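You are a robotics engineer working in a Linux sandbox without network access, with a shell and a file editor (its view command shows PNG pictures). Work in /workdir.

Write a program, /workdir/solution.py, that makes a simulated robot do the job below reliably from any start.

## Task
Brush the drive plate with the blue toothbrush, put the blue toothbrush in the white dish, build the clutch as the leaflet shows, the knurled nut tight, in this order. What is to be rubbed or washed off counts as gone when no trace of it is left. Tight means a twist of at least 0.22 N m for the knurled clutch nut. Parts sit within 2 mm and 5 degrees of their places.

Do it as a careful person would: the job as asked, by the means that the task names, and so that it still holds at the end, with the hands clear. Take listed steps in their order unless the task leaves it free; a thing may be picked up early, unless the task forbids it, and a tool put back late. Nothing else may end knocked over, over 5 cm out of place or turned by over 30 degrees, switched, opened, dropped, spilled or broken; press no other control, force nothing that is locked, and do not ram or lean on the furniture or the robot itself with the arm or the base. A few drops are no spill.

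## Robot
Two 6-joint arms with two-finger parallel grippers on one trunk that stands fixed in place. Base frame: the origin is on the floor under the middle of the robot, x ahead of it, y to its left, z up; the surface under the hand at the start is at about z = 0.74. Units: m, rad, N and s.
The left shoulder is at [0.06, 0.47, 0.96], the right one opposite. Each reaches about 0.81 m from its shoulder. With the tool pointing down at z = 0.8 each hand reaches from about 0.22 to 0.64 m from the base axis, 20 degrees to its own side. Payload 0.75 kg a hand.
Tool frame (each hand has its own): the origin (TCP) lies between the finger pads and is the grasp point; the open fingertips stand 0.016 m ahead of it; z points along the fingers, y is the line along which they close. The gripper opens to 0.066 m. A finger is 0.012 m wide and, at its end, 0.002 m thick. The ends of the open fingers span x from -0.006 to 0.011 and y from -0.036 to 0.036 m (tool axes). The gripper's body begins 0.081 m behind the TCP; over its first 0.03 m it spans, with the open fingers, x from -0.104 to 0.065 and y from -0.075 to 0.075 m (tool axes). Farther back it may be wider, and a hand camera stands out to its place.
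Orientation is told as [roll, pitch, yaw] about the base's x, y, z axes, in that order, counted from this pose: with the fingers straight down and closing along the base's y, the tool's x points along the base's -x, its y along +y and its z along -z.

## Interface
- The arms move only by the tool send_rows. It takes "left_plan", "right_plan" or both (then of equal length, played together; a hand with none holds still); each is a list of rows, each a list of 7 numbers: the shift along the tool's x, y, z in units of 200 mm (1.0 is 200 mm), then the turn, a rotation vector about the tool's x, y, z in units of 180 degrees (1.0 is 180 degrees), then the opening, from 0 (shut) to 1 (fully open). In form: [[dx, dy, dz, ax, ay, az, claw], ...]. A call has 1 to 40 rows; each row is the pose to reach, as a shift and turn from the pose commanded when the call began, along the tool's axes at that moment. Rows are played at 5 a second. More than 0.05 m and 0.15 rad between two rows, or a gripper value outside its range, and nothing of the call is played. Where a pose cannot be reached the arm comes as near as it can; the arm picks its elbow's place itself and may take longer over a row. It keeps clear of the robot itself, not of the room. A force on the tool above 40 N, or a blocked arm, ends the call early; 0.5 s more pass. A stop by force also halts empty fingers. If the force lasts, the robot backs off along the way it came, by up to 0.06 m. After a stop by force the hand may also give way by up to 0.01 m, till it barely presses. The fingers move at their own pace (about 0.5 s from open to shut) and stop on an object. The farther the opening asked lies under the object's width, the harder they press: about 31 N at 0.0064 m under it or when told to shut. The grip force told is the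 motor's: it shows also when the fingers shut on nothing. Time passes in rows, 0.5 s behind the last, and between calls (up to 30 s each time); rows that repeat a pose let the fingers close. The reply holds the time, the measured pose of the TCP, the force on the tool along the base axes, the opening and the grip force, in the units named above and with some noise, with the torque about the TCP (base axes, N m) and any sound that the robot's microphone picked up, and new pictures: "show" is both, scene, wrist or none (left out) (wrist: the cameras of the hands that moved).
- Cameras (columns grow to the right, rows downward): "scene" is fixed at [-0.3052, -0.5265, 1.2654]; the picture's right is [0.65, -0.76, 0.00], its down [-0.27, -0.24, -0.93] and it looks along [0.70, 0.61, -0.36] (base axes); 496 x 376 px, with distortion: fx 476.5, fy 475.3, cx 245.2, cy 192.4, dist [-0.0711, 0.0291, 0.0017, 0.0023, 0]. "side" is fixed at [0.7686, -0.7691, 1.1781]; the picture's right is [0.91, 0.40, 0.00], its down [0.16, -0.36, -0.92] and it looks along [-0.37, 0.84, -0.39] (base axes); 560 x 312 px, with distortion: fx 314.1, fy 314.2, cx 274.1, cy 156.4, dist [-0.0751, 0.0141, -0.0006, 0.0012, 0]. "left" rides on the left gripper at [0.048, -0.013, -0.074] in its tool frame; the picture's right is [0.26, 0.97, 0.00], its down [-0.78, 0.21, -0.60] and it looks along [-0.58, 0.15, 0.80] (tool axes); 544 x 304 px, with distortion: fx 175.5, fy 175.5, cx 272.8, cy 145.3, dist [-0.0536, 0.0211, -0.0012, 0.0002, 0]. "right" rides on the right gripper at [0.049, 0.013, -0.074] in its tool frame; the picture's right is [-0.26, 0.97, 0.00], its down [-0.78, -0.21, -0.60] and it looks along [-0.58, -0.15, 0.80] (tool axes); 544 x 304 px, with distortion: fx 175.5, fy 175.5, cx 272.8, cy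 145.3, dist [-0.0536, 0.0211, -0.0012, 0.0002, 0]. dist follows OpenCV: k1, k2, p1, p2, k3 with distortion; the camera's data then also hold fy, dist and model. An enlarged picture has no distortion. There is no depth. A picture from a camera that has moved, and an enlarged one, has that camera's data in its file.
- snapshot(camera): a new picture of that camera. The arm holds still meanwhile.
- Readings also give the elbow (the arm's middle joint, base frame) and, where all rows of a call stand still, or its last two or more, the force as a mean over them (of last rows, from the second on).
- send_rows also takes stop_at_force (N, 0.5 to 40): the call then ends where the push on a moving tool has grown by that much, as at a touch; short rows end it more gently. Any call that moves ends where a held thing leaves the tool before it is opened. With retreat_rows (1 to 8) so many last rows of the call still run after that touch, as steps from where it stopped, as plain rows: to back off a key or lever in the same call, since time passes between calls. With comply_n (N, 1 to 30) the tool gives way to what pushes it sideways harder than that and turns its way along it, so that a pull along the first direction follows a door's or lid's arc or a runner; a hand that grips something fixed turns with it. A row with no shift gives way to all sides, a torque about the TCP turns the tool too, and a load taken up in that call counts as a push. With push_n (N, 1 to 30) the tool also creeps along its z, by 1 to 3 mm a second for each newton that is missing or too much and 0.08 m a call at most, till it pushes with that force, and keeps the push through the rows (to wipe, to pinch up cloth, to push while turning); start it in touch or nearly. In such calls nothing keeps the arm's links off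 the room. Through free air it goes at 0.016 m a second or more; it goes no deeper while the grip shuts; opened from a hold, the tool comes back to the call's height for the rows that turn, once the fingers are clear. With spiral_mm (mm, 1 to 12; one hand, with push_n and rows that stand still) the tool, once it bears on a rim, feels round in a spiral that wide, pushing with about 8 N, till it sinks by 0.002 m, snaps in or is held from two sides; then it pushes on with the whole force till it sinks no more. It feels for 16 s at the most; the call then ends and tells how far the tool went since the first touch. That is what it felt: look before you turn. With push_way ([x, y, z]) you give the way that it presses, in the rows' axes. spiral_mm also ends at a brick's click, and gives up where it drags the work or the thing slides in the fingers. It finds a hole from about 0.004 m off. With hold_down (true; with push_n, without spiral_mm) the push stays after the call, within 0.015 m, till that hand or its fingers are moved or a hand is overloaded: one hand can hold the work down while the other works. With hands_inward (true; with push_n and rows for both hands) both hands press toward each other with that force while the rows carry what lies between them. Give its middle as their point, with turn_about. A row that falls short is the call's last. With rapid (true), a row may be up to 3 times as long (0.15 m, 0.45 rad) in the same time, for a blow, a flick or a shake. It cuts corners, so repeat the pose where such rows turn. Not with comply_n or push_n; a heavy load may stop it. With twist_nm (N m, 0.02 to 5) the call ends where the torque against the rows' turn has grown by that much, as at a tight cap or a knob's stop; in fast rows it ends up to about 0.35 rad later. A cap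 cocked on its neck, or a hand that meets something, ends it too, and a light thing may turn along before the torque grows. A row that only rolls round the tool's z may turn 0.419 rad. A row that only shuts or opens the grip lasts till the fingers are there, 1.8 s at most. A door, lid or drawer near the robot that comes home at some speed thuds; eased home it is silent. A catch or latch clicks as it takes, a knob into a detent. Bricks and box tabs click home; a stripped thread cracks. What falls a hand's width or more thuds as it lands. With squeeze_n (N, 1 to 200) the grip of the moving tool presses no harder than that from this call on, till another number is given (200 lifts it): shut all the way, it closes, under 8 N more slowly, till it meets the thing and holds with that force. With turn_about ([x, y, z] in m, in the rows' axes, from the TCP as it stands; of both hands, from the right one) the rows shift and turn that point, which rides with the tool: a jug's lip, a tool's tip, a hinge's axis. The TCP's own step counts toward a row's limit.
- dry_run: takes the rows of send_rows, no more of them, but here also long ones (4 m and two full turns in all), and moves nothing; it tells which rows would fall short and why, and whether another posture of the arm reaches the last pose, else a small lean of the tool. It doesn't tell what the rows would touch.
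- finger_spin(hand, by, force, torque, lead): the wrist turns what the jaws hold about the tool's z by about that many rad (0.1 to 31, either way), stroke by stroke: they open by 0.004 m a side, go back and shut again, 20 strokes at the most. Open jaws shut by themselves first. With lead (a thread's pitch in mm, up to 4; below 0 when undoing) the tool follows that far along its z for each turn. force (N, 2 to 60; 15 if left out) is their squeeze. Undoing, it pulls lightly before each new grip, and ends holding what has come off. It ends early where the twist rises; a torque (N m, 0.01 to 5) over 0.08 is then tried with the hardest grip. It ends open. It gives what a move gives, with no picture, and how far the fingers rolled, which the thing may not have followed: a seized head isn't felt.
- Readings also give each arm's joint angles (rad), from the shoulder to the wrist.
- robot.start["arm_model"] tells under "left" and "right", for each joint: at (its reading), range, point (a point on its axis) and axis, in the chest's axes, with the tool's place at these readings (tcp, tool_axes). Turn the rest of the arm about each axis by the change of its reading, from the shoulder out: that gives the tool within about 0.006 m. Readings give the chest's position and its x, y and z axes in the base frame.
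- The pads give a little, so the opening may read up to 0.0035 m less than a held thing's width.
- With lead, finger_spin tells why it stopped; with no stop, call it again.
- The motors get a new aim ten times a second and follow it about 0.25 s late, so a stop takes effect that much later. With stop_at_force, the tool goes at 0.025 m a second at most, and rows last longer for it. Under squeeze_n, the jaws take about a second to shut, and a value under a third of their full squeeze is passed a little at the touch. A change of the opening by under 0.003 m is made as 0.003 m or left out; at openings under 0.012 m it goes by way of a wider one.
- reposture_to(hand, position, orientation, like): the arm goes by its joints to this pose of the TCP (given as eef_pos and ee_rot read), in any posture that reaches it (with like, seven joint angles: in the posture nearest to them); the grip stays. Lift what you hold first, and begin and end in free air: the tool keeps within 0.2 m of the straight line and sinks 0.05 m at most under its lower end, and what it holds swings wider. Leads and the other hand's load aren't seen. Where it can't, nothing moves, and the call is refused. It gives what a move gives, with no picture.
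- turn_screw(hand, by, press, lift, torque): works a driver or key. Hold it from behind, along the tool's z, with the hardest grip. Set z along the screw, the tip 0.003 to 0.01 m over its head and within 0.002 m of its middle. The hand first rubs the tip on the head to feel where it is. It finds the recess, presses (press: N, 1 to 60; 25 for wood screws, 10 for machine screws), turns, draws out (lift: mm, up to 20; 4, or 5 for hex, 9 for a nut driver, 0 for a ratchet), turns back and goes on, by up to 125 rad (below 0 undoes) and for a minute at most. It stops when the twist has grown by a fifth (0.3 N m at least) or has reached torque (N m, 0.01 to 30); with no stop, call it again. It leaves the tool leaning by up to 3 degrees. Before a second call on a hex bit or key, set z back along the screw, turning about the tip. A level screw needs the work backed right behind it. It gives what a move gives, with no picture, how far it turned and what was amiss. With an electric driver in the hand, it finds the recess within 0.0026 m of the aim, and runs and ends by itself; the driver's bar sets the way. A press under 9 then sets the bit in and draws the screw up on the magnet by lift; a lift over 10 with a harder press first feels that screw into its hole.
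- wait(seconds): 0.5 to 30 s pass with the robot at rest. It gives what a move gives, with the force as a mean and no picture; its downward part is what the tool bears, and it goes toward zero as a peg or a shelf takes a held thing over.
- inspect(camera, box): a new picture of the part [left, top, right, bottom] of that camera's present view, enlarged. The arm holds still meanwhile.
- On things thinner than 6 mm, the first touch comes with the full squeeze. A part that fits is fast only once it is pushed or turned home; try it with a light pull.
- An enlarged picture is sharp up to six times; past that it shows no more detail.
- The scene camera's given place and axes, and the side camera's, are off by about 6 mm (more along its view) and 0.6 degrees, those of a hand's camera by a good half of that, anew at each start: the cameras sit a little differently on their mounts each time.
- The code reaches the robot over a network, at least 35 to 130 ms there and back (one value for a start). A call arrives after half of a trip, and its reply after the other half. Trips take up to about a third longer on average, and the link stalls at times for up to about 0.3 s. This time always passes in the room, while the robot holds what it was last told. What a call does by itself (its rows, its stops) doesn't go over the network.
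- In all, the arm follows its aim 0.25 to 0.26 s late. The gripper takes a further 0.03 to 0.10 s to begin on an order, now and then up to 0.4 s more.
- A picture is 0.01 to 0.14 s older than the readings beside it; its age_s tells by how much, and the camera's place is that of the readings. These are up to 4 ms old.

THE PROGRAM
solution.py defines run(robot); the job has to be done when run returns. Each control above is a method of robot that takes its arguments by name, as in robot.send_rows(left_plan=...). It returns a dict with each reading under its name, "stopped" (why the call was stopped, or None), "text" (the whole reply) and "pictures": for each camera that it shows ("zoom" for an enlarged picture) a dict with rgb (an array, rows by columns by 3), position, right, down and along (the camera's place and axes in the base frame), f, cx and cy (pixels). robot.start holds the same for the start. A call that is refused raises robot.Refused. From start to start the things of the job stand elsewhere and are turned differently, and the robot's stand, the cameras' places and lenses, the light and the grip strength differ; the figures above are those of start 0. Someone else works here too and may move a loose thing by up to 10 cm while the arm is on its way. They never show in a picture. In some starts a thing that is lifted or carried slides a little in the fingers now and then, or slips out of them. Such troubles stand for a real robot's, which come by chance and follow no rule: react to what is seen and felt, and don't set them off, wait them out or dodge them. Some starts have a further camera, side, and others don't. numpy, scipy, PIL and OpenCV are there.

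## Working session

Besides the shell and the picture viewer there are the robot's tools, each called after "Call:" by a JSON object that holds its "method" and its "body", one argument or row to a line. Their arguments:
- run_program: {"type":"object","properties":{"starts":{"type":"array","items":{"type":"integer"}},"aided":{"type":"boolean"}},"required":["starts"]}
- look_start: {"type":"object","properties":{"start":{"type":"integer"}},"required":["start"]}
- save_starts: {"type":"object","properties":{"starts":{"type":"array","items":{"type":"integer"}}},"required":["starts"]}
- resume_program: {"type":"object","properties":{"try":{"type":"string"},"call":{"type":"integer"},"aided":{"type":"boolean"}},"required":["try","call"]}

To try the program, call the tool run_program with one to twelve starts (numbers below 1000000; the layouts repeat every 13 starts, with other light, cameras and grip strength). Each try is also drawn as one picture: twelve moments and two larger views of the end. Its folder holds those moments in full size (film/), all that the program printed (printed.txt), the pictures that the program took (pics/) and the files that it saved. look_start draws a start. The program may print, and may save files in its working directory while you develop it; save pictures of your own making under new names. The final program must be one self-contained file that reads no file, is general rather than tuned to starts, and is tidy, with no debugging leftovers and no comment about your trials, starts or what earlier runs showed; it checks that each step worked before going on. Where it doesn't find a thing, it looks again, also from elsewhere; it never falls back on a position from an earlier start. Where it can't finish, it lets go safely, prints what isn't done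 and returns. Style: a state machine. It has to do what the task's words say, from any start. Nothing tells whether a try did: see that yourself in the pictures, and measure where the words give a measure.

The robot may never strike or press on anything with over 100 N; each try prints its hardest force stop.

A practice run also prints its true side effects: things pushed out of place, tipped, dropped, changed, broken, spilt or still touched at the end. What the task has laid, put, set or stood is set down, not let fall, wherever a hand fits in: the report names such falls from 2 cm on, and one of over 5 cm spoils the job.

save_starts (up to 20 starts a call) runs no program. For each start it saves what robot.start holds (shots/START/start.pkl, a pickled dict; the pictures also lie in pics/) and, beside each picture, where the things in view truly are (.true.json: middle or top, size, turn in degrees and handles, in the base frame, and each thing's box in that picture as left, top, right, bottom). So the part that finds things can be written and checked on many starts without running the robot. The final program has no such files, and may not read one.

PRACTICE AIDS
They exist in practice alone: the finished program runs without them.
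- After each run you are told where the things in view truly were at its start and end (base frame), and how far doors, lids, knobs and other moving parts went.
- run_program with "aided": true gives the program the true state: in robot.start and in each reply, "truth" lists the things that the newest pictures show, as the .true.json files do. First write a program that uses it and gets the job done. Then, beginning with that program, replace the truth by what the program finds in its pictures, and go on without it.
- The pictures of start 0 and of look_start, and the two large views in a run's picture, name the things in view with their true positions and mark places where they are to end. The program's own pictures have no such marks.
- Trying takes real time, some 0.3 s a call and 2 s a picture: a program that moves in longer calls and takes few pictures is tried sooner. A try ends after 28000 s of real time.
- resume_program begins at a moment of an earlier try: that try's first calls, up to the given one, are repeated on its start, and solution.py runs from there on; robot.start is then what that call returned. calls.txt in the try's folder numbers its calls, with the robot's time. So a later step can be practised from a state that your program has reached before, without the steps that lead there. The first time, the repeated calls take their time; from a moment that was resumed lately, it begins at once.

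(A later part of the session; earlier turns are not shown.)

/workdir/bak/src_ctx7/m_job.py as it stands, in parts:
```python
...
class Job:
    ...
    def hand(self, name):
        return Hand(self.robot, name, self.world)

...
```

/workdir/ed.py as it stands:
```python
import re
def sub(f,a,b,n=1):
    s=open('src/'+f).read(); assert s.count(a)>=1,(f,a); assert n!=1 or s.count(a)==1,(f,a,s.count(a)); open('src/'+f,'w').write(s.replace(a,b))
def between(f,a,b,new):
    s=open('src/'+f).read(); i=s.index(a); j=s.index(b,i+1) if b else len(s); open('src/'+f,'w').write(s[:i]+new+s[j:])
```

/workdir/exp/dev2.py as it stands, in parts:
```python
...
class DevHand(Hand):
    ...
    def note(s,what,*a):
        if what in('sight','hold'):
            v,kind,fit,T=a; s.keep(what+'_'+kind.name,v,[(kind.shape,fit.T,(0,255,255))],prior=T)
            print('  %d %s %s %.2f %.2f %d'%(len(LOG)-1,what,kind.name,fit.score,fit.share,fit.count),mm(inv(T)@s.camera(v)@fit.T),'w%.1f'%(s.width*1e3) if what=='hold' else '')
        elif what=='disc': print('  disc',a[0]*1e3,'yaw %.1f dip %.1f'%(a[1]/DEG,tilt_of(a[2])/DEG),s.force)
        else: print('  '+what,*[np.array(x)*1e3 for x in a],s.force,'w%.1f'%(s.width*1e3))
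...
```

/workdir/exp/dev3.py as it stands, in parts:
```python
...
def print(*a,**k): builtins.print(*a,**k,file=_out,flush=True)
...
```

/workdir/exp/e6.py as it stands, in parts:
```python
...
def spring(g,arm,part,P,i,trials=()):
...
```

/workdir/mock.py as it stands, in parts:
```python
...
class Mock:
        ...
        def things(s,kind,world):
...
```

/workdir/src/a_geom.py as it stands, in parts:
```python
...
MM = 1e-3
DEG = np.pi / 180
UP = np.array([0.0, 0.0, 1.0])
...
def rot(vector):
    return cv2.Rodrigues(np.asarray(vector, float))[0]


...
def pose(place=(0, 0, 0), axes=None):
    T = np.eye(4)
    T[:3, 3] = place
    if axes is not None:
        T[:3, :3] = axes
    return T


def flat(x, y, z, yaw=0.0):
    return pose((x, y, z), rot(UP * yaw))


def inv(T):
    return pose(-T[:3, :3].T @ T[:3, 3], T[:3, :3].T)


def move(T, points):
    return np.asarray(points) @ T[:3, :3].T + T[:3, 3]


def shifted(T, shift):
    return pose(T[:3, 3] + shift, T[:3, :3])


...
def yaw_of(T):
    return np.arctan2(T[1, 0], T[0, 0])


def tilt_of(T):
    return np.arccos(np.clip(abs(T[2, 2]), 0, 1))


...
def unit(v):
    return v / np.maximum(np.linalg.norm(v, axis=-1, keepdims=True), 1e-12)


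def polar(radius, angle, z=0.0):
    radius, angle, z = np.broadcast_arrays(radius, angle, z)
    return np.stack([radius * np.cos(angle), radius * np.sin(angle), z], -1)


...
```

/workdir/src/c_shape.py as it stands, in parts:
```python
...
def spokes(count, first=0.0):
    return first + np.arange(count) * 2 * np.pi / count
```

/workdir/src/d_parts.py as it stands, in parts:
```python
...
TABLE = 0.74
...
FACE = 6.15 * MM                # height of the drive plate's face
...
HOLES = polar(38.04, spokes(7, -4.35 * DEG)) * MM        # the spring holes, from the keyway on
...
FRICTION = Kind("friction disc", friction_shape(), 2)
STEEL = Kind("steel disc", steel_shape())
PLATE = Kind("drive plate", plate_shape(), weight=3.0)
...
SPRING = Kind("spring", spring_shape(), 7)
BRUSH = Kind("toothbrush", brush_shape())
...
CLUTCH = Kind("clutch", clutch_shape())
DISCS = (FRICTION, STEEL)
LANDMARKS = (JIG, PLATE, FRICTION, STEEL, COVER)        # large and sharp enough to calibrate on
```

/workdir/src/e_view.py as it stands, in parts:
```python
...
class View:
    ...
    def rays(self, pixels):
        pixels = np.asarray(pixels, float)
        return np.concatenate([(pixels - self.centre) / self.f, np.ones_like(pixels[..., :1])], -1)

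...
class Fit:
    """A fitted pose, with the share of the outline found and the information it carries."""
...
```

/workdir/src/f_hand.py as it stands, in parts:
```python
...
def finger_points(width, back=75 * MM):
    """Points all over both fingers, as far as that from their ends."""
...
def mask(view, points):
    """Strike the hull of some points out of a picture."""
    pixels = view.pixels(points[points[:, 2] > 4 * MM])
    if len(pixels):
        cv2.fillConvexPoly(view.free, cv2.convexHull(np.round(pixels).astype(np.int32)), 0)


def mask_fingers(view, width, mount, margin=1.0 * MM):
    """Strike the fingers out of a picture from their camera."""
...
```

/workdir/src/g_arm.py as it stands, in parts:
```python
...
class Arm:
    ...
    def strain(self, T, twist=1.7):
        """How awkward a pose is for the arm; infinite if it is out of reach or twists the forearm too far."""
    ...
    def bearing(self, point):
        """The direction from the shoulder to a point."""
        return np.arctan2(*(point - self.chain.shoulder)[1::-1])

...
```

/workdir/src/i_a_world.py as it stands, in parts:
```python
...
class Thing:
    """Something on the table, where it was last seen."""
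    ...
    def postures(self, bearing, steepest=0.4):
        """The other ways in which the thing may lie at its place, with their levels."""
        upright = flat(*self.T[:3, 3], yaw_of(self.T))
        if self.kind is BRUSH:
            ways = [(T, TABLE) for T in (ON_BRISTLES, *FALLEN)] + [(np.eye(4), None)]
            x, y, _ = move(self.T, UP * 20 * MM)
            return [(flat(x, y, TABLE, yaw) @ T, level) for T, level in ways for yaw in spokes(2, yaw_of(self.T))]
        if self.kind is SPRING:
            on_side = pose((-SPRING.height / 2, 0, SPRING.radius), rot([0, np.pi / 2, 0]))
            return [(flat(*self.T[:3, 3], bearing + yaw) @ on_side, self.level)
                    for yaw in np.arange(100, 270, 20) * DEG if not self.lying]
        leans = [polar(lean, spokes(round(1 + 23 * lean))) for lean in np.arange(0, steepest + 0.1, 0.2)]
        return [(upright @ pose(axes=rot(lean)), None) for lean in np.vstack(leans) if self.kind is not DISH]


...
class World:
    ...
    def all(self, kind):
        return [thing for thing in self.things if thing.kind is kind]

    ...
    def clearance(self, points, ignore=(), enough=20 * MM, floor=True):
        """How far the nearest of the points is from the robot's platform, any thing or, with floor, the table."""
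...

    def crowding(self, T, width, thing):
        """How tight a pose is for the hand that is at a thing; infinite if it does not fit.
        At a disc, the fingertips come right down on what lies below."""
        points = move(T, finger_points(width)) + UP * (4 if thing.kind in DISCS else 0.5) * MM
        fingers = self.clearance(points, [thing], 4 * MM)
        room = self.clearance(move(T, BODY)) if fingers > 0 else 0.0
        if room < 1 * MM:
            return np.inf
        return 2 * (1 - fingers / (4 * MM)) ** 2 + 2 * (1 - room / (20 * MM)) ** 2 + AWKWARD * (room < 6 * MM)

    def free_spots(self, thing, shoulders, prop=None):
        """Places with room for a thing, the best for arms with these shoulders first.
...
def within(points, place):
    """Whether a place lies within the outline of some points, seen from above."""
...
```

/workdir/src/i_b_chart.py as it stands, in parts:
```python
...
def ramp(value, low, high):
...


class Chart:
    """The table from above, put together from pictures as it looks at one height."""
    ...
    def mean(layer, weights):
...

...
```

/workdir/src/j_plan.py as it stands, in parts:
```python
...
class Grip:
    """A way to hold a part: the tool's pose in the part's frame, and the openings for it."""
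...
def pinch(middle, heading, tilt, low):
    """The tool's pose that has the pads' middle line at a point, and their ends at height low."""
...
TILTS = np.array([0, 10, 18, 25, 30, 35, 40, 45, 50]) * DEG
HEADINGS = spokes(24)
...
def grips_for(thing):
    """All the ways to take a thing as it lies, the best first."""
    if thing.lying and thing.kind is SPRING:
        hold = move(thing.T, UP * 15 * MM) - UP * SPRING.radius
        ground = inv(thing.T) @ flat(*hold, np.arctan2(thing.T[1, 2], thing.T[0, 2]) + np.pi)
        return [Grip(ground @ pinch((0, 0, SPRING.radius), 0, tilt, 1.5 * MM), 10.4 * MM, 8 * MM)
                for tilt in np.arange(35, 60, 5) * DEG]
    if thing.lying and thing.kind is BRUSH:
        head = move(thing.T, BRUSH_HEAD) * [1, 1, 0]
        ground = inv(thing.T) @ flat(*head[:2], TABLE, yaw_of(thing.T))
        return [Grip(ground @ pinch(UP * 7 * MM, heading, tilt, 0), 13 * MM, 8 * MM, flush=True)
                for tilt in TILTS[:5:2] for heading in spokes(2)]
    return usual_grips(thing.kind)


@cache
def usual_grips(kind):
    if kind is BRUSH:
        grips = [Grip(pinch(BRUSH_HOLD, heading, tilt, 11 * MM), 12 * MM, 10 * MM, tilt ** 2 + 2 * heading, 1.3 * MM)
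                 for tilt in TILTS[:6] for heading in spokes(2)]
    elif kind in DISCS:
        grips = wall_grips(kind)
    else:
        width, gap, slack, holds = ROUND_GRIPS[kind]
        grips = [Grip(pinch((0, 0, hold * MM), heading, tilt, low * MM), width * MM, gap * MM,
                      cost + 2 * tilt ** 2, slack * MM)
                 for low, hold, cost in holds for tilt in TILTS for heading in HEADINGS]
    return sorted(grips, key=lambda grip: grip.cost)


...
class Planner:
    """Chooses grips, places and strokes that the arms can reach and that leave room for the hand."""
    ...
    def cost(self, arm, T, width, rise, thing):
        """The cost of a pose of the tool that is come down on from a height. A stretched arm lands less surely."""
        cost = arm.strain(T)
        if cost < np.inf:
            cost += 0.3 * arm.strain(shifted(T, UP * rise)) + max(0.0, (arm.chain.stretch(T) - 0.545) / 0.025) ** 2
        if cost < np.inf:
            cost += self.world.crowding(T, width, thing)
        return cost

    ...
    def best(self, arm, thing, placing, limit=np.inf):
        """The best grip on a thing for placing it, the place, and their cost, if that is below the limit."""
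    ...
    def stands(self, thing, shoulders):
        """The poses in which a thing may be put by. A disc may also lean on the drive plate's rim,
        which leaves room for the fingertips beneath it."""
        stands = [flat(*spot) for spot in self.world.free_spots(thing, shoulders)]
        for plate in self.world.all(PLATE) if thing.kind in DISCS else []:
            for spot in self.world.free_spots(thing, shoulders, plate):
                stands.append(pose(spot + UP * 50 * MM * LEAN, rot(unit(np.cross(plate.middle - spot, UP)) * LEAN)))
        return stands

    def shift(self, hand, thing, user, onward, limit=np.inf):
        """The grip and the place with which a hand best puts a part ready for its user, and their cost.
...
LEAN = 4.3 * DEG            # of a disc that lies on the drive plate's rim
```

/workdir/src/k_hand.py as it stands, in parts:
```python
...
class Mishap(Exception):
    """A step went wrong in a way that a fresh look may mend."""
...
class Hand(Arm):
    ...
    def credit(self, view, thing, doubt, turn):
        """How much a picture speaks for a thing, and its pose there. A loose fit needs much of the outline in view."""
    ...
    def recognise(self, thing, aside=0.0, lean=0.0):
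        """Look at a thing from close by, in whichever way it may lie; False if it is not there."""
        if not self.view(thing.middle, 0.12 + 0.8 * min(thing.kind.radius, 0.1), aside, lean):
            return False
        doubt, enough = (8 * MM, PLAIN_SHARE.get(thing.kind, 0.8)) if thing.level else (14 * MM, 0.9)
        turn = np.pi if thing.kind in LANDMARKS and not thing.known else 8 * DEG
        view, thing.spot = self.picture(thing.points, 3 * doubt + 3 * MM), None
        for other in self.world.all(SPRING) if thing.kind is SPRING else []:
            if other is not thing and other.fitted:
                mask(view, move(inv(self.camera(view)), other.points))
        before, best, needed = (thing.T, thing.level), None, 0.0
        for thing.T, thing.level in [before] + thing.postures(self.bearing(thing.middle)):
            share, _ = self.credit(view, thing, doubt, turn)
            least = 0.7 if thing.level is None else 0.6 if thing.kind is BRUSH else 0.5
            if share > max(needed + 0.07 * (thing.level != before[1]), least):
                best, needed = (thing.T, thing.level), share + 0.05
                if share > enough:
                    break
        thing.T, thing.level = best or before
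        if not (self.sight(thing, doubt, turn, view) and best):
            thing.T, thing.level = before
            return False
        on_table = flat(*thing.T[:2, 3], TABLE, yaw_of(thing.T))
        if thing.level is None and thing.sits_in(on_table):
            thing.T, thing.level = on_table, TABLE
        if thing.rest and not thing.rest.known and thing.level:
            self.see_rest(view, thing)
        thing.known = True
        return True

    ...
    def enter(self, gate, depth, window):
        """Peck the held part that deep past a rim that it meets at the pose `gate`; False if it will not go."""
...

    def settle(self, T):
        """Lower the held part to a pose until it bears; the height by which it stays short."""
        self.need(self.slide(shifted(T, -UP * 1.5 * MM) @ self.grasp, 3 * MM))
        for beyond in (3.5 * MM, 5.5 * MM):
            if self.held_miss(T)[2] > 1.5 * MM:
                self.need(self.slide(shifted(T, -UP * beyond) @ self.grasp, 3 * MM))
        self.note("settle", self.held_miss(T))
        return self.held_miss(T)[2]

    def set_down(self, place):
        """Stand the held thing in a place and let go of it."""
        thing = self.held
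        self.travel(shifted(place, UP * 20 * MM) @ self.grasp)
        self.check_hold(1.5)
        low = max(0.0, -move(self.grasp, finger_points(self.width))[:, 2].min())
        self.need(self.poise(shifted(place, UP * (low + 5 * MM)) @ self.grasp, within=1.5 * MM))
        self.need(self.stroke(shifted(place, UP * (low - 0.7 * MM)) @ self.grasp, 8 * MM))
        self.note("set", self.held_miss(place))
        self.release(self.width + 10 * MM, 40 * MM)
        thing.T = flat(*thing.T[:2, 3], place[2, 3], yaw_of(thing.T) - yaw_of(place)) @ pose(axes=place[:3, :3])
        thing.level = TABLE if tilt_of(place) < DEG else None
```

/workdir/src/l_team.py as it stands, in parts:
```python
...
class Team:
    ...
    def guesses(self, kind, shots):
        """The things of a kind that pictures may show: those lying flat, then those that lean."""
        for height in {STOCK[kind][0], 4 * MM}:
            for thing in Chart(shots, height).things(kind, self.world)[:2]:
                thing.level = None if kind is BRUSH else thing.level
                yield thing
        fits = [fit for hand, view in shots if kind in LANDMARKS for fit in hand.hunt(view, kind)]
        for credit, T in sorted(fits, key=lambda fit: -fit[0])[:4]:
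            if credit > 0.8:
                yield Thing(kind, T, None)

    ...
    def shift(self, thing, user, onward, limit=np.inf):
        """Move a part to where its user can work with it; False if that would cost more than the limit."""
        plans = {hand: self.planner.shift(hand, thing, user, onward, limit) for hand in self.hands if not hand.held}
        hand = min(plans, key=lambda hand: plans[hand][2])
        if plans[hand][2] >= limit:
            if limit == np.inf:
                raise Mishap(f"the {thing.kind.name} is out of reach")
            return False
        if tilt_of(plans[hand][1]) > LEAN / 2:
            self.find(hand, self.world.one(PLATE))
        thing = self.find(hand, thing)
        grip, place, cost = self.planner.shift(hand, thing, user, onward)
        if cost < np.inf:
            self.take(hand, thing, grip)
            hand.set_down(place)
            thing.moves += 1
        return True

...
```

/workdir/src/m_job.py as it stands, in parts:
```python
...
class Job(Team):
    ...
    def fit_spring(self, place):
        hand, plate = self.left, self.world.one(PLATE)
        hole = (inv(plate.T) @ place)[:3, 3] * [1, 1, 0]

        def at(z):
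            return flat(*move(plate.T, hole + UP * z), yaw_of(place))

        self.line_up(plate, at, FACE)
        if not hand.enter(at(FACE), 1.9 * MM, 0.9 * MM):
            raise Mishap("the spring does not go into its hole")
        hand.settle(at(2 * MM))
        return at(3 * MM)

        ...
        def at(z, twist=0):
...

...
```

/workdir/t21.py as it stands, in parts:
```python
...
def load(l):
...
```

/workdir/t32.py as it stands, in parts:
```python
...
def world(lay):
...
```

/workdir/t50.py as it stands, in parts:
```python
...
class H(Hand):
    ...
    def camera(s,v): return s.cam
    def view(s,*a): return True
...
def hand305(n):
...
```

```bash
cd /workdir && cat src/i_b_chart.py | sed -n 1,175p; sed -n 1,117p src/c_shape.py | grep -n "def " 
```

```text
# ----------------------------------------------------------------------------- finding things

def ramp(value, low, high):
    return np.clip((value - low) / (high - low), 0, 1).astype(np.float32)


class Chart:
    """The table from above, put together from pictures as it looks at one height."""

    CELL = 1.5 * MM
    GRID = np.stack(np.meshgrid(np.arange(0.15, 0.88, CELL), np.arange(-0.55, 0.8, CELL), indexing="ij"), -1)

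    def __init__(self, shots, height):
        ground = np.dstack([self.GRID, np.full(self.GRID.shape[:2], TABLE + height)])
        total, weight = np.zeros(ground.shape), np.zeros(ground.shape[:2])
        for hand, view in shots:
            points = move(inv(hand.camera(view)), ground)
            pixels = view.pixels(points)
            seen = view.open_at(pixels) & (points[..., 2] > 0.05)
            colour = np.log(view.sample(pixels, view.rgb).astype(np.float32) + 6)
            if not seen.any():
                continue
            share = seen * (0.3 / np.linalg.norm(points, axis=2)) ** 4
            total = total + (colour - np.median(colour[share > 0.2 * share.max()], 0)) * share[..., None]
            weight = weight + share
        image = (total / (weight[..., None] + 1e-9)).astype(np.float32)
        red, green, blue = np.moveaxis(image, 2, 0)
        self.white = ramp(image.min(2), 0.25, 0.45)
        self.slate = ramp(blue - red, 0.15, 0.4)
        self.blue = ramp(blue - green, 0.25, 0.5)
        self.green = ramp(green - np.maximum(red, blue), 0.1, 0.35)
        self.orange = ramp(red - blue, 0.35, 0.65)
        slope = (cv2.Sobel(image, cv2.CV_32F, 0, 1) + 1j * cv2.Sobel(image, cv2.CV_32F, 1, 0)) / 8
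        whole = cv2.erode((weight > 0).astype(np.uint8), np.ones((3, 3)))
        self.edges = whole * np.sum(slope ** 2, 2) / (np.sum(np.abs(slope) ** 2, 2) + 0.05 ** 2)

    def window(self, reach):
        """The places round a cell, in mm and as complex numbers."""
        ticks = np.arange(-int(reach * MM / self.CELL), int(reach * MM / self.CELL) + 1) * self.CELL / MM
        return ticks[:, None] + 1j * ticks

    @staticmethod
    def mean(layer, weights):
        return cv2.filter2D(layer.astype(np.float32), -1, weights.astype(np.float32), borderType=cv2.BORDER_CONSTANT)

    def rim(self, radius, width=1.5):
        """How much of a circle of this radius (mm) round each cell is an edge."""
        at = self.window(radius + 3 * width)
        band = np.exp(-0.5 * ((np.abs(at) - radius) / width) ** 2)
        band = band / band.sum() * np.exp(2j * np.angle(at))
        return (self.mean(self.edges.real, band.real) + self.mean(self.edges.imag, band.imag)).clip(0)

    def ring(self, layer, inner, outer):
        radius = np.abs(self.window(outer))
        inside = (radius >= inner) & (radius <= outer)
        return self.mean(layer, inside / inside.sum())

    def box(self, layer, half, border, yaw):
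        """By how much more a box shows of a colour than its border does."""
        at = self.window(np.hypot(*half) + 2 * border) * np.exp(-1j * yaw)
        beyond = np.maximum(np.abs(at.real) - half[0], np.abs(at.imag) - half[1])
        inside, round_it = beyond < 0, (beyond > 3) & (beyond < 3 + border)
        return self.mean(layer, inside / inside.sum() - round_it / round_it.sum())

    def foot(self, yaw):
        """How well the lower edge of the white leaflet runs through each cell."""
        at = self.window(240) * np.exp(-1j * yaw)
        strip = (np.abs(at.real) < 12) & (np.abs(at.imag) < 210)
        return self.mean(self.white, 2 * strip * np.sign(at.real) / strip.sum())

    def likeness(self, kind, yaw):
        """How much each cell looks like the middle of such a thing, from 0 to 1."""
        if kind is JIG:
            return 1.5 * self.ring(self.slate, 50, 80) - 2 * self.ring(np.maximum(self.slate, self.white), 110, 130)
        if kind is PLATE:
            return np.maximum(self.rim(56.85) - self.rim(48), 1.5 * self.rim(40, 9))
        if kind in DISCS:
            lining = self.ring(self.orange, 34, 46)
            return (np.sqrt(self.rim(49.7) * self.rim(30.5)) - self.rim(40)) * (
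                lining if kind is FRICTION else 1 - lining)
        if kind is COVER:
            return np.sqrt(self.rim(46.5) * (self.rim(20.6) + self.rim(14.2)) / 2) - self.rim(35)
        if kind is NUT:
            brass = self.ring(self.orange, 9, 15) - self.ring(self.orange, 23, 29)
            return np.sqrt(self.rim(17.5) * self.rim(6.2)) + 0.3 * brass - self.rim(26)
        if kind is SPRING:
            return self.ring(self.green, 0, 7) - 2 * self.ring(self.green, 18, 26)
        if kind is BRUSH:
            return self.box(self.blue, (93, 6), 9, yaw)
        return self.box(self.white, (116, 46), 15, yaw) if kind is DISH else self.foot(yaw)

    def candidates(self, kind):
        """The likely places of such things, as (likeness, place, yaw)."""
        yaws = {BRUSH: np.arange(-90, 90, 4), DISH: np.arange(-90, 90, 6), LEAFLET: np.arange(-24, 25, 2)}
        yaws = np.array(yaws.get(kind, [0])) * DEG
        maps = np.array([self.likeness(kind, yaw) for yaw in yaws])
        best, found = maps.max(0), []
        while len(found) < 24 and best.max() > 0.1:
            cell = np.unravel_index(np.argmax(best), best.shape)
            found.append((float(best[cell]), self.GRID[cell], yaws[np.argmax(maps[:, cell[0], cell[1]])]))
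            best[np.linalg.norm(self.GRID - self.GRID[cell], axis=2) < kind.radius + 8 * MM] = 0
        return found

    def rest_under(self, place):
        """The wooden rest whose crossbar shows in the bore of a disc, if there is one."""
        at = (self.GRID - place) @ [1, 1j] / MM
        wood, at = self.orange[np.abs(at) < 23], at[np.abs(at) < 23]
        yaws = np.arange(0, 180, 2) * DEG
        bars = [np.abs((at * np.exp(-1j * yaw)).real) < 10 for yaw in yaws]
        contrast = [wood[bar].mean() - wood[~bar].mean() for bar in bars]
        return Thing(DISC_REST, flat(*place, TABLE, yaws[np.argmax(contrast)])) if max(contrast) > 0.15 else None

    def things(self, kind, world):
        """The things of a kind that the chart shows and the world does not hold, the likeliest first."""
        found = [(likeness * world.vacancy(kind, place), place, yaw) for likeness, place, yaw in self.candidates(kind)]
        things = []
        for likeness, place, yaw in sorted(found, key=lambda item: -item[0]):
            if likeness > STOCK[kind][1]:
                rest = self.rest_under(place) if kind in DISCS else None
                level = TABLE + (REST if rest else 0)
                lean = pose(axes=rot([0, 25 * DEG * (kind is LEAFLET), 0]))
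                things.append(Thing(kind, flat(*place, level, yaw) @ lean, level))
                things[-1].rest = rest
        return things


# What is to be found, the plainest first: the height of the chart that shows it, and its least likeness.
STOCK = {JIG: (16 * MM, 0.4), LEAFLET: (4 * MM, 0.5), DISH: (16 * MM, 0.55), BRUSH: (16 * MM, 0.3),
         FRICTION: (16 * MM, 0.22), STEEL: (16 * MM, 0.25), COVER: (4 * MM, 0.25), PLATE: (4 * MM, 0.2),
         NUT: (16 * MM, 0.25), SPRING: (16 * MM, 0.3)}


def other_disc(view, kind, T):
    """Whether a disc at this pose in the camera has the colour of the other kind: linings are brown, steel is grey."""
    pixels = view.pixels(move(T, polar(40 * MM, spokes(48), 3 * MM)))
    red, _, blue = view.sample(pixels[None], view.rgb)[0][view.open_at(pixels)].T + 6.0
    brown = np.median(np.log(red / blue)) if len(red) else 0.7
    return brown < 0.6 if kind is FRICTION else brown > 0.8


def brush_colours(view, T, fallen):
    """Whether a toothbrush at this pose in the camera has a blue handle, and a head that shows
    its blue back or, if it has fallen over, its tufts."""
    def along(start, end, z):
        pixels = view.pixels(move(T, np.linspace((start, 0, z), (end, 0, z), 30) * MM))
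        colours = view.sample(pixels[None], view.rgb)[0][view.open_at(pixels)] + 6.0
        if len(colours) < 8:
            return True, False
        blue = np.mean(colours[:, 2] > 1.45 * colours[:, 0]) > 0.4
        return blue, not blue and np.median(np.abs(np.diff(np.log(colours[:, 0])))) > 0.04

    return along(-80, 20, 21)[0] and (along(54, 86, 9)[1] if fallen else along(54, 86, 19)[0])


def browning(view, T):
    """How much browner than the table each sixteenth of the drive plate's face is; nan where hidden."""
    angles = spokes(128, FIRST_SECTOR + np.pi / 128)[:, None]

    def tint(points):
        pixels = view.pixels(move(T, points))
        colour = view.sample(pixels, view.rgb).astype(float)
        hidden = PLATE.shape.hides(points.reshape(-1, 3) + UP * 3 * MM, inv(T)[:3, 3], 2 * MM)
        in_hole = np.linalg.norm(points[:, :, None, :2] - HOLES[:, :2], axis=3).min(2) < 8.5 * MM
        shown = view.open_at(pixels) & (colour.max(2) < 248) & ~hidden.reshape(in_hole.shape) & ~in_hole
        return np.ma.array(np.log((colour[..., 0] + 3) / (colour[..., 2] + 3)), mask=~shown)

    face = tint(polar(np.arange(28, 54, 2) * MM, angles, FACE)).reshape(16, -1)
    table = np.ma.median(tint(polar(np.arange(68, 84, 2) * MM, angles)))
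    return np.where(face.count(1) > 20, np.ma.filled(np.ma.median(face, 1) - table, np.nan), np.nan)


FIRST_SECTOR = -4 * DEG
CLEAN = 0.185               # bare steel is no browner than this
7:    def __init__(self, period=0.0):
15:    def add(self, points, tangents, side=(0, 0, 0), weight=1.0, plain=0):
21:    def ring(self, radius, z, count, side=0, centre=(0, 0, 0), gaps=None, weight=1.0, plain=0):
31:    def line(self, start, end, count, side=(0, 0, 0), turns=(0.0,), weight=1.0, plain=0):
38:    def body(self, bore, radius, bottom, top, wall=0):
43:    def block(self, low, high):
46:    def distance(self, points):
54:    def hull(self):
63:    def edges(self, eye):
80:    def hides(self, points, eye, grown=-0.25 * MM):
87:        def radius_at(t):
102:    def __init__(self, places, thicknesses):
106:    def edges(self, eye):
115:def spokes(count, first=0.0):
```

```bash
cd /workdir && cp -r src bak/src_ctx21a && cat > e1.py <<'E'
from ed import *
sub('d_parts.py','''DISCS = (FRICTION, STEEL)
''','''ON_SIDE = pose((-SPRING.height / 2, 0, SPRING.radius), rot([0, np.pi / 2, 0]))      # a fallen spring
DISCS = (FRICTION, STEEL)
''')
sub('i_a_world.py','''            on_side = pose((-SPRING.height / 2, 0, SPRING.radius), rot([0, np.pi / 2, 0]))
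            return [(flat(*self.T[:3, 3], bearing + yaw) @ on_side, self.level)''','''            return [(flat(*self.T[:3, 3], bearing + yaw) @ ON_SIDE, self.level)''')
sub('i_a_world.py','''    def crowding(self''','''    def bed(self, spring, eye):
        """Move a fallen spring along the line of sight, in which its place is unsure, onto what is under it."""
        ray = unit(spring.middle - eye)
        ground = flat(*(spring.middle - UP * SPRING.radius), np.arctan2(spring.T[1, 2], spring.T[0, 2]))
        for depth in np.arange(-12, 12, 0.25) * MM:
            T = shifted(ground, ray * depth)
            if self.clearance(move(T, polar(5 * MM, spokes(2))), [spring]) <= 0:
                spring.T, spring.level = T @ ON_SIDE, T[2, 3]
                return

    def crowding(self''')
between('j_plan.py','''    if thing.lying and thing.kind is SPRING:''','''    if thing.lying and thing.kind is BRUSH''','''    if thing.lying and thing.kind is SPRING:
        return fallen_grips(thing)
''')
sub('j_plan.py','''@cache
def usual_grips''','''def fallen_grips(spring):
    """A well slanted hand can stand a fallen spring up. A steep one fits in more places, across
    the spring or end to end, but can only lay it down elsewhere."""
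    ground = inv(spring.T) @ flat(*(spring.middle - UP * SPRING.radius), np.arctan2(spring.T[1, 2], spring.T[0, 2]))

    def grip(along, heading, tilt, width, gap, cost):
        T = ground @ pinch(np.array([along * MM, 0, SPRING.radius]), heading, tilt, 1.5 * MM)
        return Grip(T, width * MM, gap * MM, cost)

    grips = [grip(3.7, np.pi, tilt, 10.4, gap, 8 - gap) for gap in (8, 5) for tilt in np.arange(35, 60, 5) * DEG]
    for heading, tilt in product(spokes(2), TILTS[:3]):
        grips += [grip(along, heading, tilt, 10.4, 4.5, 4 + abs(along) / 2) for along in (0, -4, 4, -8, 8)]
        grips.append(grip(0, heading + np.pi / 2, tilt, 22, 4.5, 9))
    return sorted(grips, key=lambda grip: grip.cost)


@cache
def usual_grips''')
sub('j_plan.py','''        cost = arm.strain(T)
        if cost < np.inf:
            cost += 0.3''','''        cost = arm.strain(T) if T[2, 2] < -np.cos(65 * DEG) else np.inf
        if cost < np.inf:
            cost += 0.3''')
sub('j_plan.py','''        which leaves room for the fingertips beneath it."""
        stands = [flat(*spot) for spot in self.world.free_spots(thing, shoulders)]
''','''        which leaves room for the fingertips beneath it, and a fallen spring may stay on its side."""
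        stands = [flat(*spot) for spot in self.world.free_spots(thing, shoulders)]
        if thing.lying:
            stands += [stand @ flat(0, 0, 0, yaw) @ ON_SIDE for stand in stands for yaw in HEADINGS[::2]]
''')
sub('k_hand.py','''        if thing.rest and not thing.rest.known''','''        if thing.level is None and thing.kind is SPRING and tilt_of(thing.T) > 70 * DEG:
            self.world.bed(thing, self.camera(view)[:3, 3])
        if thing.rest and not thing.rest.known''')
sub('k_hand.py','''        low = max(0.0, -move(self.grasp, finger_points(self.width))[:, 2].min())
''','''        upright = place[2, 2] > 0.7
        low = max(0.0, -move(self.grasp, finger_points(self.width))[:, 2].min()) if upright else 0.0
''')
sub('k_hand.py','''        thing.T = flat(*thing.T[:2, 3], place[2, 3], yaw_of(thing.T) - yaw_of(place)) @ pose(axes=place[:3, :3])
        thing.level = TABLE if tilt_of(place) < DEG else None
''','''        turn = yaw_of(thing.T) - yaw_of(place) if upright else 0.0
        thing.T = flat(*thing.T[:2, 3], place[2, 3], turn) @ pose(axes=place[:3, :3])
        thing.level = None if upright and tilt_of(place) > DEG else TABLE
''')
sub('k_hand.py','''    def settle(self, T):''','''    def settle(self, T, pushes=(3.5 * MM, 5.5 * MM)):''')
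sub('k_hand.py','''        for beyond in (3.5 * MM, 5.5 * MM):''','''        for beyond in pushes:''')
sub('l_team.py','''        if tilt_of(plans[hand][1]) > LEAN / 2:''','''        if thing.kind in DISCS and tilt_of(plans[hand][1]) > LEAN / 2:''')
sub('l_team.py','''        """The things of a kind that pictures may show: those lying flat, then those that lean."""
''','''        """The things of a kind that pictures may show: springs on the drive plate, things that lie
        flat on the table, then those that lean."""
        for plate in self.world.all(PLATE) if kind is SPRING else []:
            face = plate.T[2, 3] + FACE - TABLE
            for thing in Chart(shots, face + SPRING.radius).things(kind, self.world):
                if within(plate.points, thing.middle):
                    yield Thing(kind, shifted(thing.T, UP * face), None)
''')
sub('m_job.py','''        if not hand.enter(at(FACE), 1.9 * MM, 0.9 * MM):
            raise Mishap("the spring does not go into its hole")
        hand.settle(at(2 * MM))
''','''        if not hand.enter(at(FACE), 1.9 * MM, 0.9 * MM) or hand.settle(at(2 * MM), pushes=()) > 1.5 * MM:
            raise Mishap("the spring does not go into its hole")
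''')
E
python3 e1.py && cat > t52.py <<'E'
from t50 import *
for n in (562,565,569,572,575,578,581,584):
    w,pl,h,fit=hand305(n)
    s=Thing(SPRING,flat(*move(pl.T,HOLES[6])[:2],TABLE+55.4*MM),None); w.things.append(s); T0=s.T
    sh=[]
    for s.T,s.level in s.postures(h.bearing(s.middle)): sh.append(h.credit(h.v,s,14*MM,8*DEG)[0])
    s.T,s.level=T0,None
    ok=h.recognise(s); print(n,'plate %.2f'%fit.share,ok,(s.middle-UP*TABLE)*1e3,'axis',s.T[:3,2],s.level,np.round(sh,2))
    if ok and n in(569,572):
        P=Planner(w); t=time.time()
        seats=[flat(*hole[:2],TABLE+55.4*MM,yaw) for hole in move(pl.T,HOLES[[0,3,4,6]]) for yaw in HEADINGS]
        placing=P.placing(h,s,seats,20*MM); print('  direct',P.best(h,s,placing)[2],'%.1fs'%(time.time()-t))
        g,p,c=P.shift(h,s,h,lambda moved,most:P.best(h,moved,placing,most)[2]); print('  shift',c,g and (g.cost,tilt_of(s.T@g.T)/DEG,p[:3,3],p[:3,2]),'%.1fs'%(time.time()-t))
E
time python3 t52.py
```

```text
562 plate 0.73 True [443.8   91.21  64.18] axis [-0.62  0.78  0.  ] 0.7984210956201675 [0.62 0.   0.   0.53 0.83 0.5  0.13 0.43 0.79]
565 plate 0.64 False [438.55  98.61  66.45] axis [0. 0. 1.] None [0.39 0.3  0.42 0.18 0.   0.59 0.49 0.41 0.5 ]
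569 plate 0.73 True [444.88  89.92  64.09] axis [-0.61  0.79  0.  ] 0.7983312352767465 [0.67 0.36 0.22 0.51 0.98 0.57 0.52 0.3  0.73]
  direct inf 0.0s
  shift 7.172450778890167 (4.0, np.float64(1.4787793334710982e-06), array([0.52, 0.52, 0.75]), array([0., 1., 0.])) 1.4s
572 plate 0.74 True [444.53  90.35  64.25] axis [-0.61  0.79  0.  ] 0.7984870013531132 [0.69 0.   0.31 0.41 0.87 0.53 0.47 0.61 0.64]
  direct inf 0.0s
  shift 7.065055877452924 (4.0, np.float64(2.9575586669421963e-06), array([0.52, 0.52, 0.75]), array([0., 1., 0.])) 1.3s
575 plate 0.74 False [438.55  98.61  66.45] axis [0. 0. 1.] None [0.63 0.42 0.34 0.62 0.3  0.5  0.46 0.55 0.69]
578 plate 0.77 True [444.5   90.24  64.17] axis [-0.63  0.78  0.  ] 0.7984092054608825 [0.58 0.41 0.41 0.51 0.78 0.6  0.5  0.71 0.71]
581 plate 0.75 True [444.84  89.94  64.17] axis [-0.6  0.8  0. ] 0.7984109321160333 [0.5  0.36 0.52 0.42 0.93 0.53 0.49 0.58 0.54]
584 plate 0.75 True [444.56  90.3   64.26] axis [-0.61  0.79  0.  ] 0.7985038558290328 [0.68 0.47 0.   0.43 0.87 0.57 0.51 0.56 0.59]
real	0m9.935s
user	0m9.575s
sys	0m0.267s
```

```bash
cd /workdir && cat > e1.py <<'E'
from ed import *
sub('i_b_chart.py','''def brush_colours(''','''def trace_spring(view, camera, T, reach):
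    """Fit a fallen spring, whose coils leave no plain outline, to the green within reach of its pose T."""
    middle, back = move(T, UP * SPRING.height / 2), inv(camera)
    scale = view.f / move(back, middle)[2]
    colour = np.log(cv2.GaussianBlur(view.rgb.astype(np.float32), (0, 0), 1.0) + 6)
    red, green, blue = np.moveaxis(colour - np.median(colour[view.free > 0], 0), 2, 0)
    pen = cv2.getStructuringElement(cv2.MORPH_ELLIPSE, (2 * int(2 * MM * scale) + 1,) * 2)
    green = cv2.morphologyEx(ramp(green - np.maximum(red, blue), 0.15, 0.3) * view.free, cv2.MORPH_CLOSE, pen)
    green, half = np.where(view.free > 0, green, np.float32(0.3)), int(20 * MM * scale)
    pixels = np.stack(np.meshgrid(*map(np.arange, view.size)), -1)

    def match(turn):
        P, here = flat(*middle, turn) @ pose(-middle) @ T, view.pixels(move(back, middle))
        corners = view.pixels(move(back @ P, SPRING.points)) - here + half
        body = cv2.fillConvexPoly(np.zeros((2 * half + 1,) * 2, np.float32),
                                  cv2.convexHull(np.round(corners).astype(np.int32)), 1)
        border = cv2.dilate(body, pen) - body
        score = Chart.mean(green, body / body.sum() - border / border.sum())
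        score[np.linalg.norm(pixels - here, axis=2) > reach * scale] = -1
        ray = camera[:3, :3] @ view.rays(pixels.reshape(-1, 2)[np.argmax(score)])
        return float(score.max()), shifted(P, camera[:3, 3] + ray * (middle - camera[:3, 3])[2] / ray[2] - middle)

    for turns in (np.arange(-75, 91, 15), np.arange(-9, 10, 3)):
        share, T = max(map(match, turns * DEG), key=lambda found: found[0])
        middle, reach = move(T, UP * SPRING.height / 2), 3 * MM
    return Fit(back @ T, share, share * len(SPRING.shape.rows), None)


def brush_colours(''')
E
python3 e1.py && cat > t53.py <<'E'
from t50 import *
ims=[]
def draw(v,T,txt):
    im=v.rgb[:,:,::-1].copy(); px=v.pixels(move(T,SPRING.points)); cv2.polylines(im,[cv2.convexHull(px.astype(np.int32))],True,(0,255,255)); cv2.putText(im,txt,(5,20),0,.6,(0,255,255)); ims.append(im)
for n in (562,565,569,572,575,578):
    w,pl,h,fit=hand305(n); v=h.v; mask_fingers(v,66*MM,h.mount)
    s=Thing(SPRING,flat(*move(pl.T,HOLES[6])[:2],TABLE+55.4*MM,h.bearing(pl.middle)+np.pi)@ON_SIDE,None); w.things.append(s)
    for o in w.all(SPRING):
        if o.fitted: mask(v,move(inv(h.cam),o.points))
    t=time.time(); f=trace_spring(v,h.cam,s.T,42*MM); s.T=h.cam@f.T; w.bed(s,h.cam[:3,3]); f2=trace_spring(v,h.cam,s.T,6*MM); s.T=h.cam@f2.T
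    print(n,'%.2f %.2f'%(f.share,f2.share),(s.middle-UP*TABLE)*1e3,s.T[:3,2],'%.1fs'%(time.time()-t)); draw(v,f2.T,'%d %.2f'%(n,f2.share))
# upright springs taken for lying ones
from t21 import load
import glob
for f in sorted(glob.glob('runs/048*/log.pkl')):
    D=pickle.load(open(f,'rb'))['log']; row=[]
    for l in D:
        if l['tag']=='sight_spring' and l.get('by')=='recognise':
            v=load(l); T=l['cam']@l['Ts'][0]; g=trace_spring(v,l['cam'],flat(*T[:3,3])@ON_SIDE,24*MM); row.append('%.2f/%.2f'%(l['share'],g.share))
    print(f,*row); draw(v,g.T,row[-1])
while len(ims)%3: ims.append(ims[0]*0)
cv2.imwrite('v/a.png',np.vstack([np.hstack([cv2.resize(i,(544,304)) for i in ims[k:k+3]]) for k in range(0,len(ims),3)]))
E
time python3 t53.py
```

```text
562 0.87 0.84 [444.37  90.43  64.3 ] [-0.65  0.76  0.  ] 0.6s
565 0.91 0.87 [444.79  90.32  64.09] [-0.57  0.82 -0.  ] 0.6s
569 0.87 0.82 [444.91  90.29  64.2 ] [-0.65  0.76 -0.  ] 0.6s
572 0.86 0.82 [444.45  89.89  64.28] [-0.61  0.79 -0.  ] 0.6s
575 0.86 0.83 [444.36  89.94  64.26] [-0.61  0.79 -0.  ] 0.6s
578 0.85 0.83 [444.43  90.06  64.28] [-0.61  0.79  0.  ] 0.6s
runs/048_start79/log.pkl 0.99/0.70 0.91/0.68 0.92/0.71 0.96/0.67 0.95/0.63 0.99/0.62 0.93/0.64 0.90/0.59
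runs/048_start81/log.pkl 0.97/0.73 0.94/0.66 0.98/0.67 0.99/0.63 0.96/0.63 0.88/0.64 0.94/0.62
runs/048_start83/log.pkl 0.87/0.81 0.98/0.65 0.92/0.78 0.95/0.65 0.94/0.66 0.94/0.66 0.93/0.65
runs/048_start85/log.pkl 0.92/0.84 0.86/0.79 0.99/0.65 0.90/0.64 0.89/0.64 0.91/0.64 0.95/0.64
real	0m15.300s
user	0m14.867s
sys	0m0.483s
```

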